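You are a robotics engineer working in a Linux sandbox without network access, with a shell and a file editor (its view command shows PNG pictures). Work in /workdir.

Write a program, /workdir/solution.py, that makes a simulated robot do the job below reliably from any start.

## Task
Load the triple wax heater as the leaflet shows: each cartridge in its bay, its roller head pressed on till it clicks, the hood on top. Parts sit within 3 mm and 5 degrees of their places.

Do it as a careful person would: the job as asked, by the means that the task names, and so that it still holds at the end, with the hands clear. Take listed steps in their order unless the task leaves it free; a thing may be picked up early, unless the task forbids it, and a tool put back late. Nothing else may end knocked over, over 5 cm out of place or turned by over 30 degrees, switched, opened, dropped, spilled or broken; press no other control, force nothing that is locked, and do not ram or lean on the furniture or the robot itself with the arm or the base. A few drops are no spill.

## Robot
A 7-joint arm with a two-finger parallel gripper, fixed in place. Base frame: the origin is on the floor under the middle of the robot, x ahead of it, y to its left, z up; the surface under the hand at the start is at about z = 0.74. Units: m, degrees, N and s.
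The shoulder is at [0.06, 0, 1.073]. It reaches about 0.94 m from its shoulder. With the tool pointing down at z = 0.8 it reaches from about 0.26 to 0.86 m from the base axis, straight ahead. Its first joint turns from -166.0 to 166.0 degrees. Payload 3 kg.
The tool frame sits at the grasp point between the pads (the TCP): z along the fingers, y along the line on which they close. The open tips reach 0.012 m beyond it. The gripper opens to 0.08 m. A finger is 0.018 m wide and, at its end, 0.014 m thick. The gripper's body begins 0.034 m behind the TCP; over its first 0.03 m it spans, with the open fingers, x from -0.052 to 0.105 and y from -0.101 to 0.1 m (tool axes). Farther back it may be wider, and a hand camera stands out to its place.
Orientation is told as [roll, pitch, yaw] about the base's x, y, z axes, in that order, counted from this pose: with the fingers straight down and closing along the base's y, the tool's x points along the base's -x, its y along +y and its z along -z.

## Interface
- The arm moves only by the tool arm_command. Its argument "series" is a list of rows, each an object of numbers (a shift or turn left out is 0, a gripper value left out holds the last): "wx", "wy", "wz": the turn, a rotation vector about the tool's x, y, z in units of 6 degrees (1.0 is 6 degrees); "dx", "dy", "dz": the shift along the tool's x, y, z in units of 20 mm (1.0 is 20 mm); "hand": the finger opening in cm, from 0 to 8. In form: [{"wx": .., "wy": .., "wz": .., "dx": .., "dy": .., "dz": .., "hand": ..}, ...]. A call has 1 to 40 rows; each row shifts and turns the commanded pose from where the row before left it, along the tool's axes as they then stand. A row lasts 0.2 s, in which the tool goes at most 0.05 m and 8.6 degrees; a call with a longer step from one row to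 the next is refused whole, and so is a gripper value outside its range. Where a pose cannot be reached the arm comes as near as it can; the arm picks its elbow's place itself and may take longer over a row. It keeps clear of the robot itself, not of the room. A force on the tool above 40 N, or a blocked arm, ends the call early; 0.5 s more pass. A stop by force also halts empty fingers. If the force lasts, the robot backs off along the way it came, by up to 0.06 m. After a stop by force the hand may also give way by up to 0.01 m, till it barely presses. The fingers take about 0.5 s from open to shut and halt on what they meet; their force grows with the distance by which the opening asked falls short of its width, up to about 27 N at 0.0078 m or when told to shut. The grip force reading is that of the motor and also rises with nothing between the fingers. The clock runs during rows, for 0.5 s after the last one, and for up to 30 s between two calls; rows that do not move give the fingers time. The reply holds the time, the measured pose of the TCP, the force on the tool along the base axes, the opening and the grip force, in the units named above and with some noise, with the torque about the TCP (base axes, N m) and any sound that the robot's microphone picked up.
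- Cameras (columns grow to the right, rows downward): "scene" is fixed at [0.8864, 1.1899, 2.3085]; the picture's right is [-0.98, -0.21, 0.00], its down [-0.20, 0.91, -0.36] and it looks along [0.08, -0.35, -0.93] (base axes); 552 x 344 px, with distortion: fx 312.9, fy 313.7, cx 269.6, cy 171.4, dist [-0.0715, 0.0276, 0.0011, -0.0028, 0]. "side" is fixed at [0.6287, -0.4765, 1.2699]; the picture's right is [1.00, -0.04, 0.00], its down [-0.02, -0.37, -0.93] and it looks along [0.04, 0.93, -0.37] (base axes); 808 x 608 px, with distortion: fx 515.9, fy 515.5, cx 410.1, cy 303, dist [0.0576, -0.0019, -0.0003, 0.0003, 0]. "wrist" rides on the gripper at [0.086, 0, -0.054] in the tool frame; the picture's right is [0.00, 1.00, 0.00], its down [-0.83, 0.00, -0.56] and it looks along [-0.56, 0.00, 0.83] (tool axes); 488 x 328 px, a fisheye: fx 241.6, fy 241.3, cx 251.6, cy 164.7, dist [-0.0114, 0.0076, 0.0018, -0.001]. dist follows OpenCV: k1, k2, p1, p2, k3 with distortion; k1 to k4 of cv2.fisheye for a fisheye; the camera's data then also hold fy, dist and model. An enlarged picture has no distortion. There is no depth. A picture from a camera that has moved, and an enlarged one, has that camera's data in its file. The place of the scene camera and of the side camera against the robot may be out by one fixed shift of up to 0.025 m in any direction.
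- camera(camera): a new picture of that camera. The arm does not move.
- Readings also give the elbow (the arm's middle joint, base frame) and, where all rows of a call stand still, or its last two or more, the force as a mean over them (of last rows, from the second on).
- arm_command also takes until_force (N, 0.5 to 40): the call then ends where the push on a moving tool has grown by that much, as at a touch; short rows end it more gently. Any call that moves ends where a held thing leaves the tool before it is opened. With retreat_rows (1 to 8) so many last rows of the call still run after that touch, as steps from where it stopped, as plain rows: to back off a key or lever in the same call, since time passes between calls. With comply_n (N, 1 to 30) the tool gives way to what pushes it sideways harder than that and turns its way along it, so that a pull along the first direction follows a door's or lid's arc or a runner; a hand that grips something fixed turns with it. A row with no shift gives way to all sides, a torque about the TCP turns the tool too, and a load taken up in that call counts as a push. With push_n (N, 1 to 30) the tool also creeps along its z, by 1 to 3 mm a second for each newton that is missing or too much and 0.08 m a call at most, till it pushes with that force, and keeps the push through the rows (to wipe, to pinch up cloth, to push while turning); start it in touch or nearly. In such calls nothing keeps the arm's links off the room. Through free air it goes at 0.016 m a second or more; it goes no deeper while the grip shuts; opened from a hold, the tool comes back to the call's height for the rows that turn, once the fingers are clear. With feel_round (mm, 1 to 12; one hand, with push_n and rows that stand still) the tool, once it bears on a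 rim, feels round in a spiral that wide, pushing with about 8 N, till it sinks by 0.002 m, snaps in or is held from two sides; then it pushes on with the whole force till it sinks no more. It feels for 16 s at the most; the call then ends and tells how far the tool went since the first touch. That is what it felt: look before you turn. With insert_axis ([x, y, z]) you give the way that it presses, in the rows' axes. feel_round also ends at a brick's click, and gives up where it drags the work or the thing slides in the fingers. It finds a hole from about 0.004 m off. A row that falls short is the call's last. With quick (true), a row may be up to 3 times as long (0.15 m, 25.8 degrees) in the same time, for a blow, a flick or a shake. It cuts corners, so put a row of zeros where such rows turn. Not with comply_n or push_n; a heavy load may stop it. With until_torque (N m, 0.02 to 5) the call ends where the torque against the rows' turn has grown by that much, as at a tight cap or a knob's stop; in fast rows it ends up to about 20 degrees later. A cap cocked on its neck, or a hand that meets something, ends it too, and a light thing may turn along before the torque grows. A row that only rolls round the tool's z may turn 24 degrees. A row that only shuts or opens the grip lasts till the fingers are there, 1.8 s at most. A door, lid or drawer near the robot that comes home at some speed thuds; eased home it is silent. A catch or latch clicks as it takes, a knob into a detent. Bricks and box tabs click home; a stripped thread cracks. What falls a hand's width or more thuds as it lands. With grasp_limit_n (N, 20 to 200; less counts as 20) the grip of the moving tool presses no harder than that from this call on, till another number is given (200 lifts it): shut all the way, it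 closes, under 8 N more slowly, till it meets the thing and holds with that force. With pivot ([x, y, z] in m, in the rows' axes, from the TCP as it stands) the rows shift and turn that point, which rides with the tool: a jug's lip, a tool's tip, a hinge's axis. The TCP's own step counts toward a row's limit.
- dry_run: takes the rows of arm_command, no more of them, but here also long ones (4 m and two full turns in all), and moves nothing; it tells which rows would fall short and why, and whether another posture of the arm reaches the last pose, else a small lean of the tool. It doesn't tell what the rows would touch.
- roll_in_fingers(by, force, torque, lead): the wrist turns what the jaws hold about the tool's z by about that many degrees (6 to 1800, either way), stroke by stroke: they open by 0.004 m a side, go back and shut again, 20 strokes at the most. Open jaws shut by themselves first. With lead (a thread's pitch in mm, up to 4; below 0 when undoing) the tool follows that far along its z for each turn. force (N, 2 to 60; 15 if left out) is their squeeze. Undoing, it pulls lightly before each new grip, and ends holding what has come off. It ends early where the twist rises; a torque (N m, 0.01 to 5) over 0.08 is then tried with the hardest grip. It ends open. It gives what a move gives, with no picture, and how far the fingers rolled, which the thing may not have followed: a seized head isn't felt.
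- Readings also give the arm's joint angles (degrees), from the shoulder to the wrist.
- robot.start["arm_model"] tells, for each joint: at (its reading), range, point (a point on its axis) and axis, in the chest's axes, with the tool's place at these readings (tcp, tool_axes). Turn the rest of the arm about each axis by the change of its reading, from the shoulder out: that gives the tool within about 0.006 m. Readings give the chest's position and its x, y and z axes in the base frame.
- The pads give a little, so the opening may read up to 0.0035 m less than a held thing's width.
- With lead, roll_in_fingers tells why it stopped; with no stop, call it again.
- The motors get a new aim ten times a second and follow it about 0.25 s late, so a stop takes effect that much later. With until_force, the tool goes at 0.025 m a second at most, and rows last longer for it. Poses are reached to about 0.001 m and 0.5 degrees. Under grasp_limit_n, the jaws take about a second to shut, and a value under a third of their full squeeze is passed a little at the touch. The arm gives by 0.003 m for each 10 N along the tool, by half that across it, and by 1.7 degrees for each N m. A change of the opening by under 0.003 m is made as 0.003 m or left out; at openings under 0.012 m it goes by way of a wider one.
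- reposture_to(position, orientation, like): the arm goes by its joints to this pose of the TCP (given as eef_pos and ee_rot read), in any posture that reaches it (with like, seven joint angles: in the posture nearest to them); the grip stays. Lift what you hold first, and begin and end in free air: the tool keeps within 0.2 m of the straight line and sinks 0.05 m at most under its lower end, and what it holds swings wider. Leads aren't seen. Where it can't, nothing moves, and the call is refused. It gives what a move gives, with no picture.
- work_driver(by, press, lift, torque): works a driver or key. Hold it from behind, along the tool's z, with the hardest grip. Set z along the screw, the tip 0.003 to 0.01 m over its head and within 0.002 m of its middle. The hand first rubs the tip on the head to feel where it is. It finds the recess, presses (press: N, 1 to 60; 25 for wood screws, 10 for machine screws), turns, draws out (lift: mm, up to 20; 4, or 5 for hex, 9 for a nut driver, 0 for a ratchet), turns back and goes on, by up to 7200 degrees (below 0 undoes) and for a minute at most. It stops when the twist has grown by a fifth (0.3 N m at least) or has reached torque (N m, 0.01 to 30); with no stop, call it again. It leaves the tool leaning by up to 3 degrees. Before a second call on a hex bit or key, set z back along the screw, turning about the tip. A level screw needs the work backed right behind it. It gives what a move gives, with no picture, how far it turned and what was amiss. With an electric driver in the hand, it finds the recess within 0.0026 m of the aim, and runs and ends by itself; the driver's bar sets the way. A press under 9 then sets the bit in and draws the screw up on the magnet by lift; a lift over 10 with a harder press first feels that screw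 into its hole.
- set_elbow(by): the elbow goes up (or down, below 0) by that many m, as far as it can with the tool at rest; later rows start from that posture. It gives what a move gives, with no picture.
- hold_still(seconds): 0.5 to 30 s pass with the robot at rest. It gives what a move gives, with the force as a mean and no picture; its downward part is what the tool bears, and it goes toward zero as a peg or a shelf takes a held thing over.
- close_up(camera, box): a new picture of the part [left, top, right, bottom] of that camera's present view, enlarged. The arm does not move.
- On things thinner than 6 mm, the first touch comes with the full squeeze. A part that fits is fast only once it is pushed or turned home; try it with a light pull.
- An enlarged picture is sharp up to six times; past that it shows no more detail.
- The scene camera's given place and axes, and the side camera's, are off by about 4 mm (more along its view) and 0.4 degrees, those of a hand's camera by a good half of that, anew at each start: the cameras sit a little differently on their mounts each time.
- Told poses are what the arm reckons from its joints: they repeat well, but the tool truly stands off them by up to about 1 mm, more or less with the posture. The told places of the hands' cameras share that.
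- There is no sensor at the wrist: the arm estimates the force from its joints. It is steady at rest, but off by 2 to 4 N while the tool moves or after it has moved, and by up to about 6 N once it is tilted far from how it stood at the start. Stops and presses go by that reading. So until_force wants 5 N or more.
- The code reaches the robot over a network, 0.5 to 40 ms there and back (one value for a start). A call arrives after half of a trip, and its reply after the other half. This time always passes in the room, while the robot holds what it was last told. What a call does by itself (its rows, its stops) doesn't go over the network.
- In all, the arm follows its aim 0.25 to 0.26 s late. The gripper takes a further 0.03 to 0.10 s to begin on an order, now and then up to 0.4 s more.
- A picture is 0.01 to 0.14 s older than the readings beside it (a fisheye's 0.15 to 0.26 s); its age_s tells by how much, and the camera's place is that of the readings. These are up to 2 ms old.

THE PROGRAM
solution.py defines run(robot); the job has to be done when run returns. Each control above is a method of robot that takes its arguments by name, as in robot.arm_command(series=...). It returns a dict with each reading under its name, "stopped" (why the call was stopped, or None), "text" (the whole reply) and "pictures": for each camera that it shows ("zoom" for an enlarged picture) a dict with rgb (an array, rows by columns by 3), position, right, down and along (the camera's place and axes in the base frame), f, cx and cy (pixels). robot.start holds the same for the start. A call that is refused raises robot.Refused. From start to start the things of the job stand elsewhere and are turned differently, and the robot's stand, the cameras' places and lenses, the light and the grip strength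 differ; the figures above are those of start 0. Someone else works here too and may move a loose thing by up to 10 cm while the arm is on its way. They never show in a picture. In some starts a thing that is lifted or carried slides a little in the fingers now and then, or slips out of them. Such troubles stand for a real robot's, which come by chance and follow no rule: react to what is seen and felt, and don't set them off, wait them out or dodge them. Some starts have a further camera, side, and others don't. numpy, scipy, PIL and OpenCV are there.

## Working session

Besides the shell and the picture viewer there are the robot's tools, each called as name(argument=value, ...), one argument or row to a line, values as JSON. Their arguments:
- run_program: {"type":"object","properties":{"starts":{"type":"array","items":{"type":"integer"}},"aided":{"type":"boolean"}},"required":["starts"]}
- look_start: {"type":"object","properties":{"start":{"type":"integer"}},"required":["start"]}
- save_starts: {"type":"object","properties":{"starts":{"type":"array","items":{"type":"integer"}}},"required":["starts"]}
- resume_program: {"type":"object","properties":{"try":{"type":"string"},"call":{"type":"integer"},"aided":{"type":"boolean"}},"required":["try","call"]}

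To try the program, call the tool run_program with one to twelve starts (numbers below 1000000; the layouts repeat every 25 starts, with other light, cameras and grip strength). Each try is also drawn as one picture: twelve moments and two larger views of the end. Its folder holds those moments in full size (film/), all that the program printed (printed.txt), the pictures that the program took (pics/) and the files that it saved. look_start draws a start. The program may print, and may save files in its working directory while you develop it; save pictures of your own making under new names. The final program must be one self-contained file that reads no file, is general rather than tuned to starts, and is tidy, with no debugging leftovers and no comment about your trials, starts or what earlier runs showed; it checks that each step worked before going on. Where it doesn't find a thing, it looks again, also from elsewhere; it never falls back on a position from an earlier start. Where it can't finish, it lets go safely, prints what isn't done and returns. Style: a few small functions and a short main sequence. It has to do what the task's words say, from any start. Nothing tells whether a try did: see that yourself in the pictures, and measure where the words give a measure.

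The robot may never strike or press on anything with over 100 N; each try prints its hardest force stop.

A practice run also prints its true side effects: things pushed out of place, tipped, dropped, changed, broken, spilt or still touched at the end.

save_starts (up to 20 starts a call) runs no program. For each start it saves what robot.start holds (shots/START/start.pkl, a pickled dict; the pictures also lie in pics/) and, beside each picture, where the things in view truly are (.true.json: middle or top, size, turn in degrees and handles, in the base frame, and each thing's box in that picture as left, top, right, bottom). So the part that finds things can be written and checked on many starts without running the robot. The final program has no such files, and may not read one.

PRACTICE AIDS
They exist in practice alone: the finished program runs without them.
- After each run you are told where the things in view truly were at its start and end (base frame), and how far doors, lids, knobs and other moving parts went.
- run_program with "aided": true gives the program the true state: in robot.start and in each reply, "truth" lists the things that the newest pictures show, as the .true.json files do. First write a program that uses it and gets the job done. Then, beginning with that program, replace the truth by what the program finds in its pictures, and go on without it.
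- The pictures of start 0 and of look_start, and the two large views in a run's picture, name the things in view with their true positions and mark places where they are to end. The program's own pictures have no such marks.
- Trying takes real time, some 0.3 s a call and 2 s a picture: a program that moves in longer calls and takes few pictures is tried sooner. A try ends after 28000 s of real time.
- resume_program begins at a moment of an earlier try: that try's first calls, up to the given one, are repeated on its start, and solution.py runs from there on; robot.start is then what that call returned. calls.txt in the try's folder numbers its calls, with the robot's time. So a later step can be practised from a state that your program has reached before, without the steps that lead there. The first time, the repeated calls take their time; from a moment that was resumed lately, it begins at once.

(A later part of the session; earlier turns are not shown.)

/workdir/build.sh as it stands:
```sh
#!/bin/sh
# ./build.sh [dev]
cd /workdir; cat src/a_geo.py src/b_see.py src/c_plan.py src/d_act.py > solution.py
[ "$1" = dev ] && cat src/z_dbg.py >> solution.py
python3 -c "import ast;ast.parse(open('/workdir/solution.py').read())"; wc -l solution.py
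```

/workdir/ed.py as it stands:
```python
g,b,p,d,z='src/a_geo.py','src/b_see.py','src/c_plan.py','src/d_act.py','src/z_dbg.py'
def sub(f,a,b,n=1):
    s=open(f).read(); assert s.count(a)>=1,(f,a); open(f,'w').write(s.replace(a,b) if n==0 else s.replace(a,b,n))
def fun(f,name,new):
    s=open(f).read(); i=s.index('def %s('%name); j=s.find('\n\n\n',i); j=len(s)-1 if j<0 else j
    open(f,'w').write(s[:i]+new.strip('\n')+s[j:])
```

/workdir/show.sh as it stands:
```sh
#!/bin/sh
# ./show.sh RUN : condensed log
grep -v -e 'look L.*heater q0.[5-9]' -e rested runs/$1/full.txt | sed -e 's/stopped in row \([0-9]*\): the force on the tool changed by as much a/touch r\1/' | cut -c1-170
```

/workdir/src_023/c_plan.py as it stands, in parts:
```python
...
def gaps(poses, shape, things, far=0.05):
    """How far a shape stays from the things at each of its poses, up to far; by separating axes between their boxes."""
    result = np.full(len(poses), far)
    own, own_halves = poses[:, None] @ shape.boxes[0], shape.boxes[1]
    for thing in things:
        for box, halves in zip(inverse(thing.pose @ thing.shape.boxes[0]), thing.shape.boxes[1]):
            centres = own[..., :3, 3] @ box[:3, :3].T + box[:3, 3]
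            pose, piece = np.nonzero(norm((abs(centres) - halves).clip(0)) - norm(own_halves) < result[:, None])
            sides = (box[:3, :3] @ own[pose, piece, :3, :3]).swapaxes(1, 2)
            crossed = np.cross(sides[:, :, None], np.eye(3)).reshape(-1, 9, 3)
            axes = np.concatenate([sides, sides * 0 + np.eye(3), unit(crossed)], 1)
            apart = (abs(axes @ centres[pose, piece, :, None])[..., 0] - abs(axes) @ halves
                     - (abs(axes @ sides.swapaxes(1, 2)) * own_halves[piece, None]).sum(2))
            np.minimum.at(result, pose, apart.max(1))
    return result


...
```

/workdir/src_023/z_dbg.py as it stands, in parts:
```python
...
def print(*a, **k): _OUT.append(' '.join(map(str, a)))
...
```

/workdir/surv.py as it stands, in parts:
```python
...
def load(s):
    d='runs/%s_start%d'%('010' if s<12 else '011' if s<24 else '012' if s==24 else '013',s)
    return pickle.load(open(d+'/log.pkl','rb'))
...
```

```bash
cd /workdir; ./show.sh 023_start95 | grep -v -e '^         [hlrcanmw][eoialn][aeldonr][^e]' | grep -v -e '^         [^r]' -e 'roller board' | head -120; grep -h leaflet runs/023_start95/full.txt | head -3;  grep -h leaflet runs/023_start95/full.txt | tail -1; cat shots/20/pics/*scene*.true.json | python3 -c "
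import json,sys
d=json.load(sys.stdin)
for t in (d if isinstance(d,list) else d.get('things',d)): print(t['name'],t.get('centre'),t.get('yaw'))"
```

```text
[ 102] survey #65 mount [ 0.8 -1.8  1.  -0.2 -0.1 -0.4]
         rose cartridge [0.399 0.768 0.753] t90 q0.85 0.61 err(-0.5 0.8 1.2 y-0.3 t-0.2)
[ 132]    look L35 #70 honey cartridge q0.67 0.90 d1.4mm 1.6deg err(-0.5 1.2 1.4 y-0.2 t-0.9)
[ 132] TAKE #70 honey cartridge t89 c14.3 w56/65 l26>63 t0 [0.16 0.62] q [ 72.  34.   3. 112.  52.  17.  93.]
[ 142]    holds 56 26.8
[ 155]    look L37 #80 honey cartridge q0.78 0.93 d1.5mm 0.2deg err(-0.6 0.3 -0.5 y0.8 t-0.7)
[ 160]    let go #83 off [-1.   0.5 -0.1] [ 0.1  0.4 -0.3] [-0.2, -0.1, 0.4]
[ 166] elbow [36.5, 59.7, 41.9, 79.5, 17.6, 84.7, -124.1] -> [54.9, 51.8, 14.9, 77.9, 38.0, 91.8, -134.8] None
[ 174]    look L39 #91 honey cartridge q0.79 0.92 d2.3mm 0.7deg err(0.2 -0.3 -0.0 y0.3 t0.0)
[ 174] TAKE #91 honey cartridge t0 c0.9 w25/45 l3>3 SEAT q [ 91.  27. -11. 107.   6.  50. -23.]
[ 185]    holds 25 27.1
[ 188]    look L41 #100 honey cartridge q0.70 0.91 d1.5mm 0.1deg err(-0.1 0.0 -0.3 y0.5 t-0.8)
[ 191]    look L43 #103 honey cartridge q0.68 0.93 d0.1mm 0.1deg err(-0.6 -0.6 -1.2 y0.5 t0.3)
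[ 200]    push -> -0.9
[ 200]    let go #105 off [-1.8 -0.6 -0.9] [-0.1  0.6  0. ] [-2.2, -1.7, 25.1]
[ 204]    seat L45 honey cartridge True q0.74 0.75 dz 0.4 click False
[ 204] SEATED honey cartridge
[ 217]    look L47 #116 rose cartridge q0.89 0.95 d0.7mm 0.6deg err(-0.1 0.8 0.7 y-0.3 t0.2)
[ 217] TAKE #116 rose cartridge t90 c25.1 w56/76 l21>21 t90 [0.12 0.66] q [  63.   64.    6.   58.  -17.   42. -153.]
[ 225]   #121 [] stopped in row 3: the held thing left the tool; the commande [-0.3, 0.4, 0.6]
Looking again: the rose cartridge slipped out of the fingers.
[ 251] elbow [59.7, 24.6, -44.2, 85.2, 13.5, 76.8, -98.1] -> [52.5, 22.2, -34.6, 85.4, 8.9, 76.0, -95.5] None
[ 275] survey #149 mount [ 0.8 -1.8  1.  -0.2 -0.1 -0.4]
         rose cartridge [0.393 0.771 0.753] t90 q0.83 0.55 err(-0.6 0.3 1.1 y0.3 t-0.2)
[ 282]    look L57 #154 rose cartridge q0.87 0.91 d0.7mm 0.9deg err(-0.1 -0.1 1.0 y0.2 t0.6)
[ 282] TAKE #154 rose cartridge t91 c25.2 w56/76 l23>24 t90 [0.12 0.66] q [  64.   65.    6.   58.  -24.   37. -142.]
[ 291]    holds 56 27.1
[ 291]   #161 [] stopped in row 18: the held thing left the tool; the command [-0.1, 1.0, 2.0]
Looking again: the rose cartridge slipped out of the fingers.
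[ 318] elbow [61.6, 25.0, -46.7, 86.0, 15.0, 76.3, -99.1] -> [54.8, 22.4, -37.5, 86.2, 10.4, 75.6, -96.4] None
[ 333] survey #185 mount [ 0.8 -1.8  1.  -0.2 -0.1 -0.4]
         rose cartridge [0.193 0.651 0.752] t90 q0.86 0.61 err(0.4 0.8 0.5 y0.2 t-0.1)
[ 342]    look L66 #190 rose cartridge q0.88 0.90 d1.4mm 0.3deg err(-0.6 -0.0 1.0 y0.2 t-0.4)
[ 342] TAKE #190 rose cartridge t90 c10.0 w56/76 l24>66 t0 [0.16 0.62] q [ 76.  38.  -5. 102.  40.  45.  66.]
[ 352]    holds 56 27.3
[ 352]   #197 ['heard: thud'] stopped in row 38: the held thing left the tool; the command [-0.2, 1.1, 0.4]
Looking again: the rose cartridge slipped out of the fingers.
[ 398] survey #220 mount [ 0.8 -1.8  1.  -0.2 -0.1 -0.4]
         rose cartridge [0.134 0.443 0.752] t90 q0.90 0.73 err(0.8 0.9 -0.2 y0.4 t0.0)
[ 405]    look L75 #225 rose cartridge q0.86 0.96 d1.6mm 0.5deg err(-0.1 -0.1 0.5 y0.4 t0.0)
[ 405] TAKE #225 rose cartridge t90 c23.7 w56/76 l12>12 t90 [0.12 0.62] q [ 79.  10.   2. 147.   2.  32.  10.]
[ 415]    holds 56 27.0
[ 421]    look L76 #233 rose cartridge q0.73 0.94 d1.7mm 0.0deg err(0.8 -0.8 -0.6 y0.5 t-0.1)
[ 426]    let go #236 off [-0.3  0.4 -0.6] [0.4 0.3 0. ] [-0.7, -1.0, -0.8]
[ 432]    look L78 #242 rose cartridge q0.83 0.92 d0.8mm 0.2deg err(0.4 -0.1 0.6 y-0.1 t-0.1)
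[ 432] TAKE #242 rose cartridge t90 c10.2 w56/76 l24>66 t0 [0.16 0.62] q [  46.   38.   30.  109.    8.   41. -106.]
[ 442]    holds 56 27.0
[ 448]    look L80 #251 rose cartridge q0.74 0.88 d0.5mm 0.0deg err(1.0 -0.4 -0.1 y0.8 t0.2)
[ 453]    let go #254 off [-0.5  0.2  0.5] [-0.   0.3 -0.2] [-1.8, -1.1, 3.4]
[ 465]    look L82 #261 rose cartridge q0.77 0.92 d0.9mm 0.4deg err(-0.3 -0.9 -0.0 y0.6 t0.0)
[ 465] TAKE #261 rose cartridge t0 c0.9 w25/45 l3>3 SEAT q [ 78.  26.   3. 107.  -3.  49. -17.]
[ 475]    holds 25 27.1
[ 475]   #268 ['heard: thud'] stopped in row 11: the held thing left the tool; the command [-0.8, 0.5, 0.5]
Looking again: the rose cartridge slipped out of the fingers.
[ 512] survey #294 mount [ 0.8 -1.8  1.  -0.2 -0.1 -0.4]
         rose cartridge [0.336 0.65  0.758] t90 q0.82 0.57 err(-0.4 0.8 0.7 y-0.0 t-0.4)
[ 520]    look L92 #299 aloe cartridge q0.80 0.90 d1.7mm 0.8deg err(-0.4 -0.6 -0.0 y0.1 t0.0)
[ 520] TAKE #299 aloe cartridge t0 c1.1 w25/45 l3>3 SEAT q [86. 55.  4. 58. -6. 64. 49.]
[ 529]    holds 25 27.1
[ 534]    look L94 #308 aloe cartridge q0.74 0.91 d1.0mm 0.1deg err(-0.1 -0.4 -0.4 y0.1 t0.1)
[ 536]    look L96 #311 aloe cartridge q0.78 0.93 d0.5mm 0.1deg err(-0.1 -0.2 -1.3 y-0.4 t0.1)
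[ 546]    push -> -1.1
[ 546]    let go #313 off [-0.4 -0.4 -1.1] [-0.   0.4  0. ] [-1.9, -0.3, 18.8]
[ 550]    seat L98 aloe cartridge True q0.70 0.92 dz -0.7 click False
[ 550] SEATED aloe cartridge
[ 558]    look L100 #323 rose cartridge q0.87 0.86 d1.7mm 0.3deg err(-0.0 -0.8 0.2 y0.0 t-0.6)
[ 558] TAKE #323 rose cartridge t89 c-0.2 w0/0 l21>22 t90 [0.23 0.59] q [ 72.  46.  -0.  79. -22.  64.   3.]
Looking again: the rose cartridge has been slid aside.
[ 606] survey #355 mount [ 0.8 -1.8  1.  -0.2 -0.1 -0.4]
         rose cartridge [0.337 0.646 0.753] t90 q0.83 0.58 err(-0.2 0.9 0.9 y0.5 t-0.3)
[ 618]    look L110 #360 rose cartridge q0.89 0.86 d1.6mm 2.8deg err(-0.4 0.3 -0.6 y0.4 t-0.9)
[ 618] TAKE #360 rose cartridge t89 c3.0 w0/0 l23>23 t89 [0.28 0.58] q [ 70.  52.   4.  69. -24.  76. -25.]
[ 629]   #363 [] touch r2 [-1.4, 1.2, 2.0]
Looking again: the rose cartridge has been slid aside.
[ 670] survey #392 mount [ 0.8 -1.8  1.  -0.2 -0.1 -0.4]
         rose cartridge [0.319 0.631 0.753] t90 q0.83 0.54 err(-0.0 1.0 0.8 y-0.3 t-0.2)
[ 684]    look L120 #397 rose cartridge q0.88 0.89 d2.7mm 4.8deg err(-0.7 0.4 -1.8 y-0.3 t0.7)
[ 692]    look L122 #401 rose cartridge q0.87 0.89 d0.7mm 0.5deg err(-1.2 0.5 -2.3 y-0.3 t0.9)
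[ 692] TAKE #401 rose cartridge t91 c1.2 w0/0 l16>16 t91 [0.21 0.57] q [ 57.  42.  18.  88. -32.  61. -88.]
[ 698]   #404 [] touch r2 [-0.4, -0.2, 2.1]
Looking again: the rose cartridge has been slid aside.
[ 742] survey #433 mount [ 0.8 -1.8  1.  -0.2 -0.1 -0.4]
         rose cartridge [0.255 0.614 0.753] t89 q0.85 0.59 err(-0.1 0.3 0.9 y0.5 t-0.6)
[ 753]    look L132 #438 rose cartridge q0.86 0.87 d1.3mm 1.0deg err(-0.8 -0.9 0.9 y0.3 t-0.5)
[ 753] TAKE #438 rose cartridge t90 c-5.9 w0/0 l11>10 t89 [0.15 0.56] q [71. 36.  2. 96. -6. 57. 42.]
[ 759]   #441 [] touch r2 [-0.4, 1.1, 1.3]
Looking again: the rose cartridge has been slid aside.
[ 798] survey #467 mount [ 0.8 -1.8  1.  -0.2 -0.1 -0.4]
         rose cartridge [0.194 0.599 0.753] t90 q0.87 0.63 err(0.2 0.9 0.5 y0.3 t-0.3)
[ 812]    look L141 #473 rose cartridge q0.79 0.93 d0.2mm 0.3deg err(0.3 0.8 0.6 y0.2 t-0.1)
[ 812] TAKE #473 rose cartridge t90 c10.6 w56/76 l18>72 t0 [0.16 0.62] q [  44.   48.   36.   92.  -18.   63. -135.]
[ 822]    holds 56 25.4
[ 829]    look L143 #482 rose cartridge q0.61 0.88 d15.0mm 0.5deg err(0.2 0.3 0.1 y0.3 t-0.6)
[ 835]    let go #485 off [-0.1 -0.2  0.1] [-0.2  0.1 -0.2] [-2.9, -0.9, 3.5]
[ 848]    look L145 #492 rose cartridge q0.77 0.90 d0.2mm 0.5deg err(0.0 -1.2 -0.0 y0.5 t0.0)
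[ 848] TAKE #492 rose cartridge t0 c1.0 w25/45 l3>3 SEAT q [ 66.  27.  16. 107. -11.  50. -12.]
[ 857]    holds 25 26.8
[ 862]    look L147 #501 rose cartridge q0.80 0.87 d1.4mm 0.1deg err(-0.6 -0.6 -1.1 y-0.4 t0.4)
[ 866]    look L149 #504 rose cartridge q0.81 0.89 d0.4mm 0.1deg err(-0.8 -0.9 -0.9 y0.1 t0.1)
[ 875]    push -> -0.7
[ 875]    let go #506 off [ 0.5  0.5 -0.7] [ 0.1 -0.4 -0. ] [-4.3, -3.9, 23.5]
[ 879]    seat L151 rose cartridge True q0.78 0.87 dz 0.1 click False
[ 879] SEATED rose cartridge
[ 891]    look L153 #516 wide head q0.87 0.87 d0.9mm 3.4deg err(0.2 0.6 0.6 y0.2 t0.6)
[ 891] TAKE #516 wide head t117 c18.9 w54/74 l57>36 t24 [0.6  0.18] q [ 12.  30.   8. 119. 131.  28.  22.]
[ 902]    holds 54 27.2
[ 916]    look L155 #526 wide head q0.34 0.87 d0.8mm 0.1deg err(-0.6 -0.4 -0.9 y-0.9 t0.6)
[ 920]    let go #529 off [-0.1 -0.3 -0.3] [-0.  -0.3  0.2] [-1.0, 1.4, 0.2]
[ 931]    look L157 #536 wide head q0.63 0.81 d7.3mm 0.5deg err(-0.9 -0.9 0.6 y-0.5 t0.1)
[ 931] TAKE #536 wide head t0 c1.4 w24/44 l3>3 SEAT q [ 44.  29. -25. 121.  17.  36. -53.]
[ 942]    holds 24 27.3
[ 947]    look L159 #545 wide head q0.51 0.80 d1.1mm 0.1deg err(-0.4 -0.1 -0.2 y0.5 t0.3)
[ 952]    look L161 #548 wide head q0.50 0.80 d0.1mm 0.1deg err(-0.1 -1.0 0.1 y0.1 t-0.7)
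[ 956]   #550 ['heard: snap'] None [-5.6, -4.9, 27.4]
[ 959]    push -> -0.7
[ 959]    let go #550 off [-0.3 -0.4 -0.7] [-0.2  0.2  0. ] [-5.6, -4.9, 27.4]
[ 962]    seat L163 wide head True q0.55 0.79 dz 0.7 click True
[ 962] SEATED wide head
[ 971]    look L165 #560 narrow head q0.85 0.87 d1.5mm 1.6deg err(-0.8 -0.5 -0.0 y0.3 t1.0)
[ 971] TAKE #560 narrow head t91 c23.9 w54/74 l4>13 t100 [0.44 0.34] q [ 64.  33. -26. 111.  25.  46.  16.]
         leaflet [0.689 0.676 0.871] t0 q0.77 0.54 
         leaflet [0.688 0.677 0.871] t0 q0.78 0.51 err(1.4 3.4 -0.9 y0.6 t0.1)
         leaflet [0.689 0.676 0.871] t0 q0.78 0.51 err(2.3 3.2 -0.7 y0.4 t0.1)
         leaflet [0.689 0.676 0.871] t0 q0.77 0.52 err(1.6 3.2 -0.7 y0.5 t0.1)
triple wax heater [0.361, 0.542, 0.782] 47.0
honey wax cartridge [0.236, 0.647, 0.752] -157.0
rose wax cartridge [0.399, 0.767, 0.752] 140.0
aloe wax cartridge [0.098, 0.79, 0.794] 41.0
clear hood [0.725, 0.353, 0.797] 132.0
wide roller head [0.642, 0.232, 0.752] -40.0
narrow roller head [0.529, 0.391, 0.761] 97.0
medium roller head [0.556, 0.315, 0.751] -171.0
```

```bash
cd /workdir; cat > e42.py <<'E'
from ed import *
sub(p,'''    result = np.full(len(poses), far)
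''','''    if len(poses) > 8000:
        return np.concatenate([gaps(half, shape, things, far) for half in np.array_split(poses, 2)])
    result = np.full(len(poses), far)
''')
E
python3 e42.py; ./build.sh dev; cat t_mv.py | head -40; rm -rf src_024; cp -r src src_024; awk 'length($0)>120{print FILENAME":"FNR":"$0}' src/[a-d]*.py
```

```text
1773 solution.py
from t_plan import *
GOOD=[100+k for k in range(25) if k!=19]
def case(s,k):
    rng=np.random.default_rng(1000*s+k); sc=scene_of(s); st=pickle.load(open('shots/%d/start.pkl'%(s%25),'rb')); K=Kinematics(st); hand=tcp_of(st)
    parts=sc.cartridges+sc.heads+[sc.hood]; p=parts[k%7]; grp=[g for g in (sc.cartridges,sc.heads,[sc.hood]) if p in g][0]
    for q in parts[:parts.index(grp[0])]+[g for g in grp if g is not p and rng.random()<.6]: sc.mount_on_heater(q)
    if p in sc.heads: rests=[turn('x',a) for a in (0,90,-90,110,-110,120,-120)]+[turn('y',90),turn('y',-121)]
    elif p in sc.cartridges: rests=[turn('x',90),turn('x',-90),turn('y',90),turn('x',0)]
    else: rests=[turn('x',0),turn('x',90)]
    rest=rests[rng.integers(len(rests))]; mode=(k//7)%3
    for _ in range(2000):
        if mode==0: pose=frame(position=rng.uniform(.03,.1)*turn('z',rng.uniform(0,360))[:3,0])@p.pose
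        else:
            c=sc.heater.centre if mode==1 else (p.centre+sc.heater.centre)/2
            pose=shift(*(c[:2]+rng.uniform(-.2,.2,2)))@turn('z',rng.uniform(0,360))@rest; pose=shift(z=TABLE_Z-p.shape.lowest(pose))@pose
        if mode==0 and gaps(shift(z=-.006)@pose[None],p.shape,sc.fixtures)[0]>0: pose=shift(z=TABLE_Z-p.shape.lowest(pose))@pose
        if mode==1 and gaps(pose[None],p.shape,[sc.heater],.1)[0]>.07: continue
        if gaps(shift(z=.002)@pose[None],p.shape,sc.known(p))[0]>0 and sc.inset(p.shape.centre(pose))>.04 and norm((p.shape.centre(pose)-SHOULDER)[:2])<.87: break
    else: return None
    p.pose=pose; return sc,K,hand,p
def trial(a):
    s,k=a; c=case(s,k)
    if not c: return
    sc,K,hand,p=c; out='(%d,%d) %s t%.0f r%.2f:'%(s,k,p.name,tilt(p.pose),norm((p.centre-SHOULDER)[:2])); kinds=[]; t0=time.process_time()
    for n in range(9):
        m=next_move(K,sc,[p],hand)
        if m.goal is None: return 'NONE '+out+' '.join(kinds)
        kinds.append(('seat' if m.seats else 'drag' if m.width==0 and hand_shape(0).lowest(m.part.pose@m.grasp)>m.part.centre[2]+.008 else 'nudge' if m.width==0 else 'up' if tilt(m.goal)<45 else 'put')+('' if m.part is p else '('+m.part.name+')'))
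        if m.seats: break
        if m.width==0: m.part.mishaps.append(m.part.pose@m.grasp)
        m.part.pose=levelled(m.goal) if m.width and tilt(m.goal)<45 else m.goal; m.part.handled+=1
        if m.part in sc.heads and m.width and abs(tilt(m.goal)-100)<1:
            q=m.goal@turn('x',10*np.sign(m.goal[2,1])); m.part.pose=shift(z=TABLE_Z-p.shape.lowest(q))@q
    else: out='LOOP '+out
    return out+' '.join(kinds)+' %.0fs'%(time.process_time()-t0)
if __name__=='__main__':
    from multiprocessing import Pool
    jobs=eval(sys.argv[1]); jobs=[(s,k) for s in GOOD for k in jobs] if isinstance(jobs,range) else jobs
    R=[r for r in Pool(2).map(trial,jobs,2) if r]
    for r in R:
```

run_program(
  starts=[102,103,104,105,106,107,109,111],
  aided=true,
)

```text
start 102: the program ran to its end; ended at 867 s after 452 calls; force stops 0; side effects: none; picture: runs/024_start102/film.png
truly, at the start (base frame, m): triple wax heater middle [0.575, 0.111, 0.782], turned -117.0 degrees; honey wax cartridge middle [0.61, 0.375, 0.803], turned -90.0 degrees; rose wax cartridge middle [0.538, 0.346, 0.794], turned -63.0 degrees; aloe wax cartridge middle [0.502, 0.45, 0.752], turned 110.0 degrees; clear hood middle [0.659, -0.277, 0.797], turned -88.0 degrees; wide roller head middle [0.544, -0.287, 0.76], turned -80.0 degrees; narrow roller head middle [0.592, -0.057, 0.761], turned -100.0 degrees; medium roller head middle [0.544, -0.162, 0.76], turned -166.0 degrees; roller head board middle [0.62, -0.175, 0.744], turned -90.0 degrees
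truly, at the end (base frame, m): triple wax heater middle [0.575, 0.111, 0.782], turned -117.0 degrees; honey wax cartridge middle [0.605, 0.17, 0.809], turned -117.0 degrees; rose wax cartridge middle [0.575, 0.112, 0.809], turned -117.0 degrees; aloe wax cartridge middle [0.545, 0.053, 0.809], turned -117.0 degrees; clear hood middle [0.574, 0.111, 0.866], turned -117.0 degrees; wide roller head middle [0.605, 0.17, 0.87], turned -117.0 degrees; narrow roller head middle [0.575, 0.112, 0.87], turned 63.0 degrees; medium roller head middle [0.545, 0.053, 0.87], turned -117.0 degrees; wax heater leaflet middle [0.873, 0.095, 0.873], turned -88.0 degrees; cartridge board middle [0.61, 0.375, 0.752], turned -90.0 degrees; roller head board middle [0.62, -0.175, 0.744], turned -90.0 degrees
Looking again: the aloe cartridge slipped out of the fingers.
Looking again: the aloe cartridge slipped out of the fingers.
The heater is loaded. real 1701 cpu 229 rss 471

start 103: the program ran to its end; ended at 806 s after 444 calls; force stops 1, the hardest at 41 N; side effects: none; picture: runs/024_start103/film.png
truly, at the start (base frame, m): triple wax heater middle [0.335, 0.556, 0.782], turned -32.0 degrees; honey wax cartridge middle [0.201, 0.803, 0.803], turned -45.0 degrees; rose wax cartridge middle [0.161, 0.67, 0.768], turned 50.0 degrees; aloe wax cartridge middle [0.123, 0.78, 0.794], turned 124.0 degrees; clear hood middle [0.715, 0.427, 0.797], turned -103.0 degrees; wide roller head middle [0.626, 0.294, 0.76], turned -91.0 degrees; narrow roller head middle [0.487, 0.385, 0.755], turned 39.0 degrees; medium roller head middle [0.551, 0.364, 0.76], turned 52.0 degrees; roller head board middle [0.598, 0.421, 0.744], turned -45.0 degrees
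truly, at the end (base frame, m): triple wax heater middle [0.335, 0.556, 0.782], turned -32.0 degrees; honey wax cartridge middle [0.279, 0.59, 0.809], turned -32.0 degrees; rose wax cartridge middle [0.336, 0.556, 0.809], turned 148.0 degrees; aloe wax cartridge middle [0.392, 0.52, 0.809], turned 148.0 degrees; clear hood middle [0.336, 0.555, 0.866], turned 148.0 degrees; wide roller head middle [0.279, 0.59, 0.871], turned -32.0 degrees; narrow roller head middle [0.336, 0.556, 0.87], turned -32.0 degrees; medium roller head middle [0.392, 0.52, 0.87], turned 148.0 degrees; wax heater leaflet middle [0.561, 0.798, 0.873], turned -47.0 degrees; cartridge board middle [0.202, 0.803, 0.752], turned -45.0 degrees; roller head board middle [0.598, 0.421, 0.744], turned -45.0 degrees
Looking again: the narrow head slipped out of the fingers.
Looking again: the narrow head is not as expected.
Looking again: the hood does not come up as planned.
The heater is loaded. real 1531 cpu 207 rss 472

start 104: the program ran to its end; ended at 680 s after 373 calls; force stops 0; side effects: none; picture: runs/024_start104/film.png
truly, at the start (base frame, m): triple wax heater middle [0.309, 0.517, 0.782], turned -41.0 degrees; honey wax cartridge middle [0.133, 0.632, 0.752], turned -15.0 degrees; rose wax cartridge middle [0.227, 0.706, 0.803], turned -45.0 degrees; aloe wax cartridge middle [0.035, 0.781, 0.794], turned 96.0 degrees; clear hood middle [0.688, 0.387, 0.792], turned -58.0 degrees; wide roller head middle [0.564, 0.278, 0.76], turned -132.0 degrees; narrow roller head middle [0.44, 0.379, 0.757], turned -149.0 degrees; medium roller head middle [0.492, 0.316, 0.754], turned 105.0 degrees; roller head board middle [0.562, 0.385, 0.744], turned -45.0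 degrees
truly, at the end (base frame, m): triple wax heater middle [0.309, 0.517, 0.782], turned -41.0 degrees; honey wax cartridge middle [0.259, 0.56, 0.809], turned 140.0 degrees; rose wax cartridge middle [0.31, 0.517, 0.809], turned -41.0 degrees; aloe wax cartridge middle [0.36, 0.475, 0.809], turned 139.0 degrees; clear hood middle [0.31, 0.517, 0.866], turned 139.0 degrees; wide roller head middle [0.259, 0.56, 0.87], turned -40.0 degrees; narrow roller head middle [0.31, 0.517, 0.87], turned 139.0 degrees; medium roller head middle [0.36, 0.475, 0.87], turned -40.0 degrees; wax heater leaflet middle [0.582, 0.722, 0.873], turned -44.0 degrees; roller head board middle [0.562, 0.385, 0.744], turned -45.0 degrees; cartridge board middle [0.166, 0.767, 0.752], turned -45.0 degrees
The heater is loaded. real 1335 cpu 164 rss 473

start 105: the program ran to its end; ended at 665 s after 362 calls; force stops 0; side effects: none; picture: runs/024_start105/film.png
truly, at the start (base frame, m): triple wax heater middle [0.556, 0.169, 0.782], turned 174.0 degrees; honey wax cartridge middle [0.527, 0.381, 0.794], turned 25.0 degrees; rose wax cartridge middle [0.645, 0.39, 0.803], turned 1.0 degrees; aloe wax cartridge middle [0.525, 0.547, 0.794], turned -157.0 degrees; clear hood middle [0.66, -0.125, 0.797], turned -90.0 degrees; wide roller head middle [0.522, -0.216, 0.753], turned -90.0 degrees; narrow roller head middle [0.578, 0.027, 0.752], turned -155.0 degrees; medium roller head middle [0.55, -0.104, 0.76], turned 104.0 degrees; cartridge board middle [0.61, 0.425, 0.752], turned -90.0 degrees
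truly, at the end (base frame, m): triple wax heater middle [0.556, 0.169, 0.782], turned 174.0 degrees; honey wax cartridge middle [0.623, 0.162, 0.809], turned -6.0 degrees; rose wax cartridge middle [0.556, 0.169, 0.809], turned 174.0 degrees; aloe wax cartridge middle [0.49, 0.177, 0.809], turned 174.0 degrees; clear hood middle [0.557, 0.168, 0.866], turned -6.0 degrees; wide roller head middle [0.623, 0.162, 0.87], turned 174.0 degrees; narrow roller head middle [0.556, 0.169, 0.87], turned 174.0 degrees; medium roller head middle [0.491, 0.177, 0.87], turned -6.0 degrees; wax heater leaflet middle [0.839, 0.191, 0.873], turned -94.0 degrees; cartridge board middle [0.61, 0.425, 0.752], turned -90.0 degrees; roller head board middle [0.62, -0.125, 0.744], turned -90.0 degrees
Looking again: the medium head is not as expected.
The heater is loaded. real 1267 cpu 161 rss 504

start 106: the program ran to its end; ended at 1030 s after 573 calls; force stops 0; side effects: none; picture: runs/024_start106/film.png
truly, at the start (base frame, m): triple wax heater middle [0.573, -0.024, 0.782], turned -38.0 degrees; honey wax cartridge middle [0.61, 0.275, 0.803], turned -90.0 degrees; rose wax cartridge middle [0.637, 0.157, 0.803], turned -146.0 degrees; aloe wax cartridge middle [0.527, 0.393, 0.794], turned -4.0 degrees; clear hood middle [0.66, -0.275, 0.797], turned -90.0 degrees; wide roller head middle [0.547, -0.386, 0.76], turned -163.0 degrees; narrow roller head middle [0.572, -0.189, 0.766], turned -90.0 degrees; medium roller head middle [0.589, -0.252, 0.76], turned -114.0 degrees; roller head board middle [0.62, -0.275, 0.744], turned -90.0 degrees
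truly, at the end (base frame, m): triple wax heater middle [0.573, -0.024, 0.782], turned -39.0 degrees; honey wax cartridge middle [0.522, 0.017, 0.809], turned 141.0 degrees; rose wax cartridge middle [0.574, -0.024, 0.809], turned 142.0 degrees; aloe wax cartridge middle [0.625, -0.066, 0.809], turned -39.0 degrees; clear hood middle [0.574, -0.025, 0.866], turned -38.0 degrees; wide roller head middle [0.522, 0.017, 0.87], turned -39.0 degrees; narrow roller head middle [0.574, -0.024, 0.871], turned 141.0 degrees; medium roller head middle [0.625, -0.066, 0.871], turned 141.0 degrees; wax heater leaflet middle [0.891, -0.083, 0.873], turned -82.0 degrees; roller head board middle [0.62, -0.275, 0.744], turned -90.0 degrees; cartridge board middle [0.61, 0.275, 0.752], turned -90.0 degrees
Looking again: the aloe cartridge slipped out of the fingers.
Looking again: the narrow head slipped out of the fingers.
Looking again: the wide head slipped out of the fingers.
Looking again: the medium head slipped out of the fingers.
Looking again: the hood slipped out of the fingers.
The heater is loaded. real 1918 cpu 246 rss 486

start 107: the program ran to its end; ended at 567 s after 320 calls; force stops 1, the hardest at 40 N; side effects: none; picture: runs/024_start107/film.png
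truly, at the start (base frame, m): triple wax heater middle [0.448, 0.448, 0.782], turned -40.0 degrees; honey wax cartridge middle [0.299, 0.596, 0.794], turned -41.0 degrees; rose wax cartridge middle [0.368, 0.636, 0.803], turned -45.0 degrees; aloe wax cartridge middle [0.141, 0.631, 0.794], turned 20.0 degrees; clear hood middle [0.785, 0.291, 0.797], turned -29.0 degrees; wide roller head middle [0.712, 0.179, 0.757], turned -35.0 degrees; narrow roller head middle [0.588, 0.286, 0.751], turned 118.0 degrees; medium roller head middle [0.67, 0.281, 0.766], turned -45.0 degrees
truly, at the end (base frame, m): triple wax heater middle [0.448, 0.448, 0.782], turned -40.0 degrees; honey wax cartridge middle [0.397, 0.491, 0.809], turned -40.0 degrees; rose wax cartridge middle [0.447, 0.448, 0.809], turned -40.0 degrees; aloe wax cartridge middle [0.498, 0.406, 0.809], turned -40.0 degrees; clear hood middle [0.447, 0.449, 0.866], turned -40.0 degrees; wide roller head middle [0.397, 0.491, 0.87], turned 140.0 degrees; narrow roller head middle [0.447, 0.448, 0.871], turned -40.0 degrees; medium roller head middle [0.498, 0.406, 0.871], turned 140.0 degrees; wax heater leaflet middle [0.741, 0.656, 0.873], turned -52.0 degrees; cartridge board middle [0.308, 0.697, 0.752], turned -45.0 degrees; roller head board middle [0.704, 0.315, 0.744], turned -45.0 degrees
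The heater is loaded. real 1116 cpu 168 rss 493

start 109: the program ran to its end; ended at 719 s after 380 calls; force stops 1, the hardest at 40 N; side effects: none; picture: runs/024_start109/film.png
truly, at the start (base frame, m): triple wax heater middle [0.372, 0.453, 0.782], turned -51.0 degrees; honey wax cartridge middle [0.237, 0.697, 0.803], turned -45.0 degrees; rose wax cartridge middle [0.296, 0.589, 0.803], turned 39.0 degrees; aloe wax cartridge middle [0.128, 0.693, 0.794], turned -70.0 degrees; clear hood middle [0.769, 0.314, 0.792], turned -54.0 degrees; wide roller head middle [0.645, 0.175, 0.757], turned -7.0 degrees; narrow roller head middle [0.569, 0.34, 0.761], turned -73.0 degrees; medium roller head middle [0.548, 0.244, 0.753], turned -8.0 degrees
truly, at the end (base frame, m): triple wax heater middle [0.372, 0.453, 0.782], turned -51.0 degrees; honey wax cartridge middle [0.33, 0.504, 0.809], turned -51.0 degrees; rose wax cartridge middle [0.373, 0.453, 0.809], turned -51.0 degrees; aloe wax cartridge middle [0.415, 0.401, 0.809], turned -51.0 degrees; clear hood middle [0.372, 0.452, 0.866], turned 129.0 degrees; wide roller head middle [0.33, 0.504, 0.87], turned -51.0 degrees; narrow roller head middle [0.373, 0.453, 0.871], turned 130.0 degrees; medium roller head middle [0.415, 0.402, 0.872], turned 129.0 degrees; wax heater leaflet middle [0.591, 0.678, 0.873], turned -37.0 degrees; cartridge board middle [0.237, 0.697, 0.752], turned -45.0 degrees; roller head board middle [0.633, 0.315, 0.744], turned -45.0 degrees
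Looking again: the aloe cartridge is not as expected.
Looking again: the narrow head has slid so far that it hangs by its top.
The heater is loaded. real 1487 cpu 189 rss 496

start 111: the program ran to its end; ended at 1245 s after 661 calls; force stops 0; side effects: none; picture: runs/024_start111/film.png
truly, at the start (base frame, m): triple wax heater middle [0.466, 0.541, 0.782], turned 180.0 degrees; honey wax cartridge middle [0.308, 0.767, 0.803], turned -45.0 degrees; rose wax cartridge middle [0.387, 0.684, 0.803], turned -50.0 degrees; aloe wax cartridge middle [0.233, 0.75, 0.794], turned 115.0 degrees; clear hood middle [0.832, 0.356, 0.796], turned 149.0 degrees; wide roller head middle [0.726, 0.33, 0.76], turned 110.0 degrees; narrow roller head middle [0.546, 0.401, 0.753], turned -66.0 degrees; medium roller head middle [0.627, 0.332, 0.757], turned -168.0 degrees; cartridge board middle [0.307, 0.767, 0.752], turned -45.0 degrees
truly, at the end (base frame, m): triple wax heater middle [0.466, 0.541, 0.782], turned 180.0 degrees; honey wax cartridge middle [0.532, 0.541, 0.809], turned -1.0 degrees; rose wax cartridge middle [0.467, 0.541, 0.809], turned 180.0 degrees; aloe wax cartridge middle [0.4, 0.542, 0.809], turned 0.0 degrees; clear hood middle [0.922, 0.419, 0.765], turned 136.0 degrees; wide roller head middle [0.532, 0.541, 0.871], turned 179.0 degrees; narrow roller head middle [0.467, 0.541, 0.871], turned 0.0 degrees; medium roller head middle [0.4, 0.542, 0.871], turned 0.0 degrees; roller head board middle [0.704, 0.385, 0.744], turned -45.0 degrees
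Looking again: the wide head is not as expected.
Looking again: the wide head slipped out of the fingers.
Looking again: there is no way to place the wide head.
Looking again: the hood slipped out of the fingers.
Looking again: there is no way to take the hood.
Looking again: there is no way to take the hood.
Looking again: there is no way to take the hood.
Looking again: there is no way to take the hood.
Looking again: there is no way to take the hood.
Looking again: there is no way to take the hood.
Looking again: there is no way to take the hood.
Looking again: there is no way to take the hood.
Looking again: there is no way to take the hood.
DEV CAP; left: ['hood'] real 2306 cpu 332 rss 625
```

```bash
cd /workdir; ./show.sh 024_start111 | grep -v '^         [^h]' | grep -v -e heater -e honey | tail -75 | head -60; echo; ./show.sh 024_start109 | grep -v '^         ' | grep -A12 'TAKE.*medium.*SEAT'
```

```text
[ 539] TAKE #302 narrow head t115 c25.1 w54/74 l9>8 t100 [0.44 0.38] q [  21.   33.   18.  115.  -15.   26. -155.]
[ 550]    holds 54 24.6
[ 562]    look L108 #312 narrow head q0.88 0.91 d1.6mm 0.0deg err(-0.3 0.0 -0.5 y-0.9 t0.3)
[ 567]    let go #315 off [ 0.4 -0.1  0.1] [-0.3 -0.3 -0. ] [0.8, -1.3, 3.2]
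[ 580]    look L110 #321 narrow head q0.80 0.95 d4.6mm 10.6deg err(1.2 -0.4 0.1 y0.4 t0.6)
[ 580] TAKE #321 narrow head t111 c16.3 w54/74 l36>57 t18 [0.24 0.62] q [   4.   33.   32.  118.   18.   51. -129.]
[ 591]    holds 54 24.6
[ 600]    look L112 #330 narrow head q0.82 0.93 d1.5mm 0.1deg err(0.4 -0.4 0.5 y-0.0 t-0.0)
[ 604]    let go #333 off [0.1 0.  1.1] [-0.2  0.  -0.1] [2.3, -0.1, 5.9]
[ 615]    look L114 #340 narrow head q0.80 0.79 d2.2mm 0.4deg err(-0.1 -0.7 0.5 y-0.4 t0.0)
[ 615] TAKE #340 narrow head t0 c1.3 w24/44 l0>0 SEAT q [ 42.  42.  34. 104. -32.  45.  -6.]
[ 625]    holds 23 25.3
[ 633]    look L116 #349 narrow head q0.68 0.84 d0.7mm 0.1deg err(-1.0 -0.3 -0.5 y-0.7 t0.1)
[ 638]    look L118 #352 narrow head q0.70 0.83 d0.2mm 0.1deg err(-1.5 -0.1 0.1 y0.4 t0.2)
[ 644]   #354 ['heard: snap'] None [-6.4, -7.6, 25.8]
[ 647]    push -> -0.2
[ 647]    let go #354 off [-1.   0.6 -0.2] [-0.2 -0.1 -0. ] [-6.4, -7.6, 25.8]
[ 651]    seat L120 narrow head True q0.80 0.81 dz -0.1 click True
[ 651] SEATED narrow head
[ 662]    look L122 #364 medium head q0.89 0.81 d0.5mm 3.8deg err(-0.1 -0.4 -0.6 y0.2 t0.4)
[ 662] TAKE #364 medium head t102 c24.5 w54/74 l18>10 t100 [0.56 0.26] q [ 13.  34.  18. 110. -46.  31. -35.]
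[ 674]    holds 54 24.7
[ 680]    look L124 #374 medium head q0.87 0.89 d0.9mm 0.0deg err(-0.6 0.5 0.3 y-0.0 t-0.3)
[ 685]    let go #377 off [ 0.5  0.4 -0.3] [ 0.1 -0.1 -0.1] [-1.7, 0.3, 4.2]
[ 698]    look L126 #383 medium head q0.75 0.95 d5.3mm 10.7deg err(1.2 0.3 0.1 y0.1 t0.7)
[ 698] TAKE #383 medium head t111 c16.2 w54/74 l36>57 t18 [0.6  0.22] q [ -18.   54.   49.   94.  -19.   77. -134.]
[ 709]    holds 54 24.9
[ 709] elbow [-16.8, 59.5, 47.4, 89.5, -20.7, 77.5, -135.3] -> [8.7, 46.9, 14.4, 90.1, 7.6, 75.0, -152.6] None
[ 718]    look L128 #393 medium head q0.84 0.89 d1.5mm 0.1deg err(0.4 -0.4 0.9 y-0.0 t0.1)
[ 722]   #396 [] touch r4 [0.2, -0.7, 1.3]
[ 723]    let go #396 off [0.2 0.7 0.9] [-0.2  0.2 -0.1] [0.2, -0.7, 1.3]
[ 733]    look L130 #403 medium head q0.78 0.80 d1.3mm 2.3deg err(0.0 -0.8 0.5 y0.7 t0.0)
[ 733] TAKE #403 medium head t0 c1.5 w24/44 l3>3 SEAT q [ 22.  28.   1. 118.  -4.  37. -35.]
[ 744]    holds 24 25.2
[ 751]    look L132 #412 medium head q0.57 0.85 d0.6mm 2.9deg err(-1.8 0.4 -0.6 y0.2 t0.0)
[ 756]    look L134 #415 medium head q0.60 0.86 d0.6mm 0.1deg err(-1.9 -0.3 0.1 y-0.3 t0.3)
[ 761]   #417 ['heard: snap'] None [-4.8, -6.7, 27.6]
[ 764]    push -> -0.2
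[ 764]    let go #417 off [ 0.4  1.1 -0.2] [ 0.2 -0.2 -0. ] [-4.8, -6.7, 27.6]
[ 768]    seat L136 medium head True q0.73 0.79 dz 0.4 click True
[ 768] SEATED medium head
[ 778]    look L138 #427 hood q0.76 0.82 d2.4mm 1.3deg err(-0.6 0.5 -0.8 y0.1 t0.4)
[ 778] TAKE #427 hood t5 c4.7 w20/40 l19>24 SEAT q [25. 64.  0. 46. -4. 53. 12.]
[ 788]    holds 19 25.1
[ 788]   #434 ['heard: thud'] stopped in row 6: the held thing left the tool; the commande [0.7, -0.6, 0.9]
Looking again: the hood slipped out of the fingers.
[ 809] elbow [70.0, 27.5, 39.2, 79.8, -13.5, 78.2, 97.4] -> [80.5, 24.6, 24.8, 80.0, -6.4, 77.3, 93.5] None
[ 839] survey #461 mount [-0.7 -2.   0.3  0.2  0.3 -0.2]
         hood [0.922 0.42  0.763] t89 q0.42 0.52 err(-0.5 1.1 -1.5 y0.6 t-1.0)
Looking again: there is no way to take the hood.
[ 889] survey #486 mount [-0.7 -2.   0.3  0.2  0.3 -0.2]
         hood [0.922 0.421 0.763] t89 q0.45 0.52 err(-0.4 1.2 -1.7 y0.6 t-0.8)
Looking again: there is no way to take the hood.
[ 939] survey #511 mount [-0.7 -2.   0.3  0.2  0.3 -0.2]
         hood [0.921 0.42  0.763] t89 q0.47 0.57 err(-0.9 1.1 -1.6 y0.6 t-0.6)
Looking again: there is no way to take the hood.
[ 990] survey #536 mount [-0.7 -2.   0.3  0.2  0.3 -0.2]
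         hood [0.912 0.414 0.777] t61 q0.66 0.32 err(-9.5 -5.1 12.3 y-3.7 t-29.4)
Looking again: there is no way to take the hood.
[1041] survey #561 mount [-0.7 -2.   0.3  0.2  0.3 -0.2]

[ 581] TAKE #324 medium head t0 c1.7 w24/44 l3>3 SEAT q [ 33.  21. -17. 131.   9.  32. -30.]
[ 592]    holds 23 37.1
[ 597]    look L112 #333 medium head q0.72 0.87 d0.9mm 0.1deg err(0.2 -0.5 -0.2 y0.2 t-2.4)
[ 600]    look L114 #336 medium head q0.73 0.88 d0.9mm 0.1deg err(0.5 -0.9 0.2 y0.2 t-1.9)
[ 603]   #338 ['heard: snap'] stopped in row 10: the force on the tool passed its limit at [1.1, 1.0, 1.6]
[ 605]    push -> 1.1
[ 605]    let go #338 off [ 0.  -0.7  1.1] [ 0.1 -0.2  0.1] [1.1, 1.0, 1.6]
[ 608]    seat L116 medium head True q0.77 0.79 dz 1.3 click True
[ 608] SEATED medium head
[ 617]    look L118 #347 hood q0.59 0.90 d1.2mm 0.6deg err(0.2 0.1 -1.4 y-0.3 t-0.1)
[ 617] TAKE #347 hood t11 c2.2 w20/40 l3>9 SEAT q [  20.   56.    8.   57.  -10.   67. -173.]
[ 627]    holds 19 37.4
[ 638]    look L120 #357 hood q0.77 0.80 d0.8mm 0.2deg err(0.2 -0.4 -1.0 y0.4 t-0.7)
```

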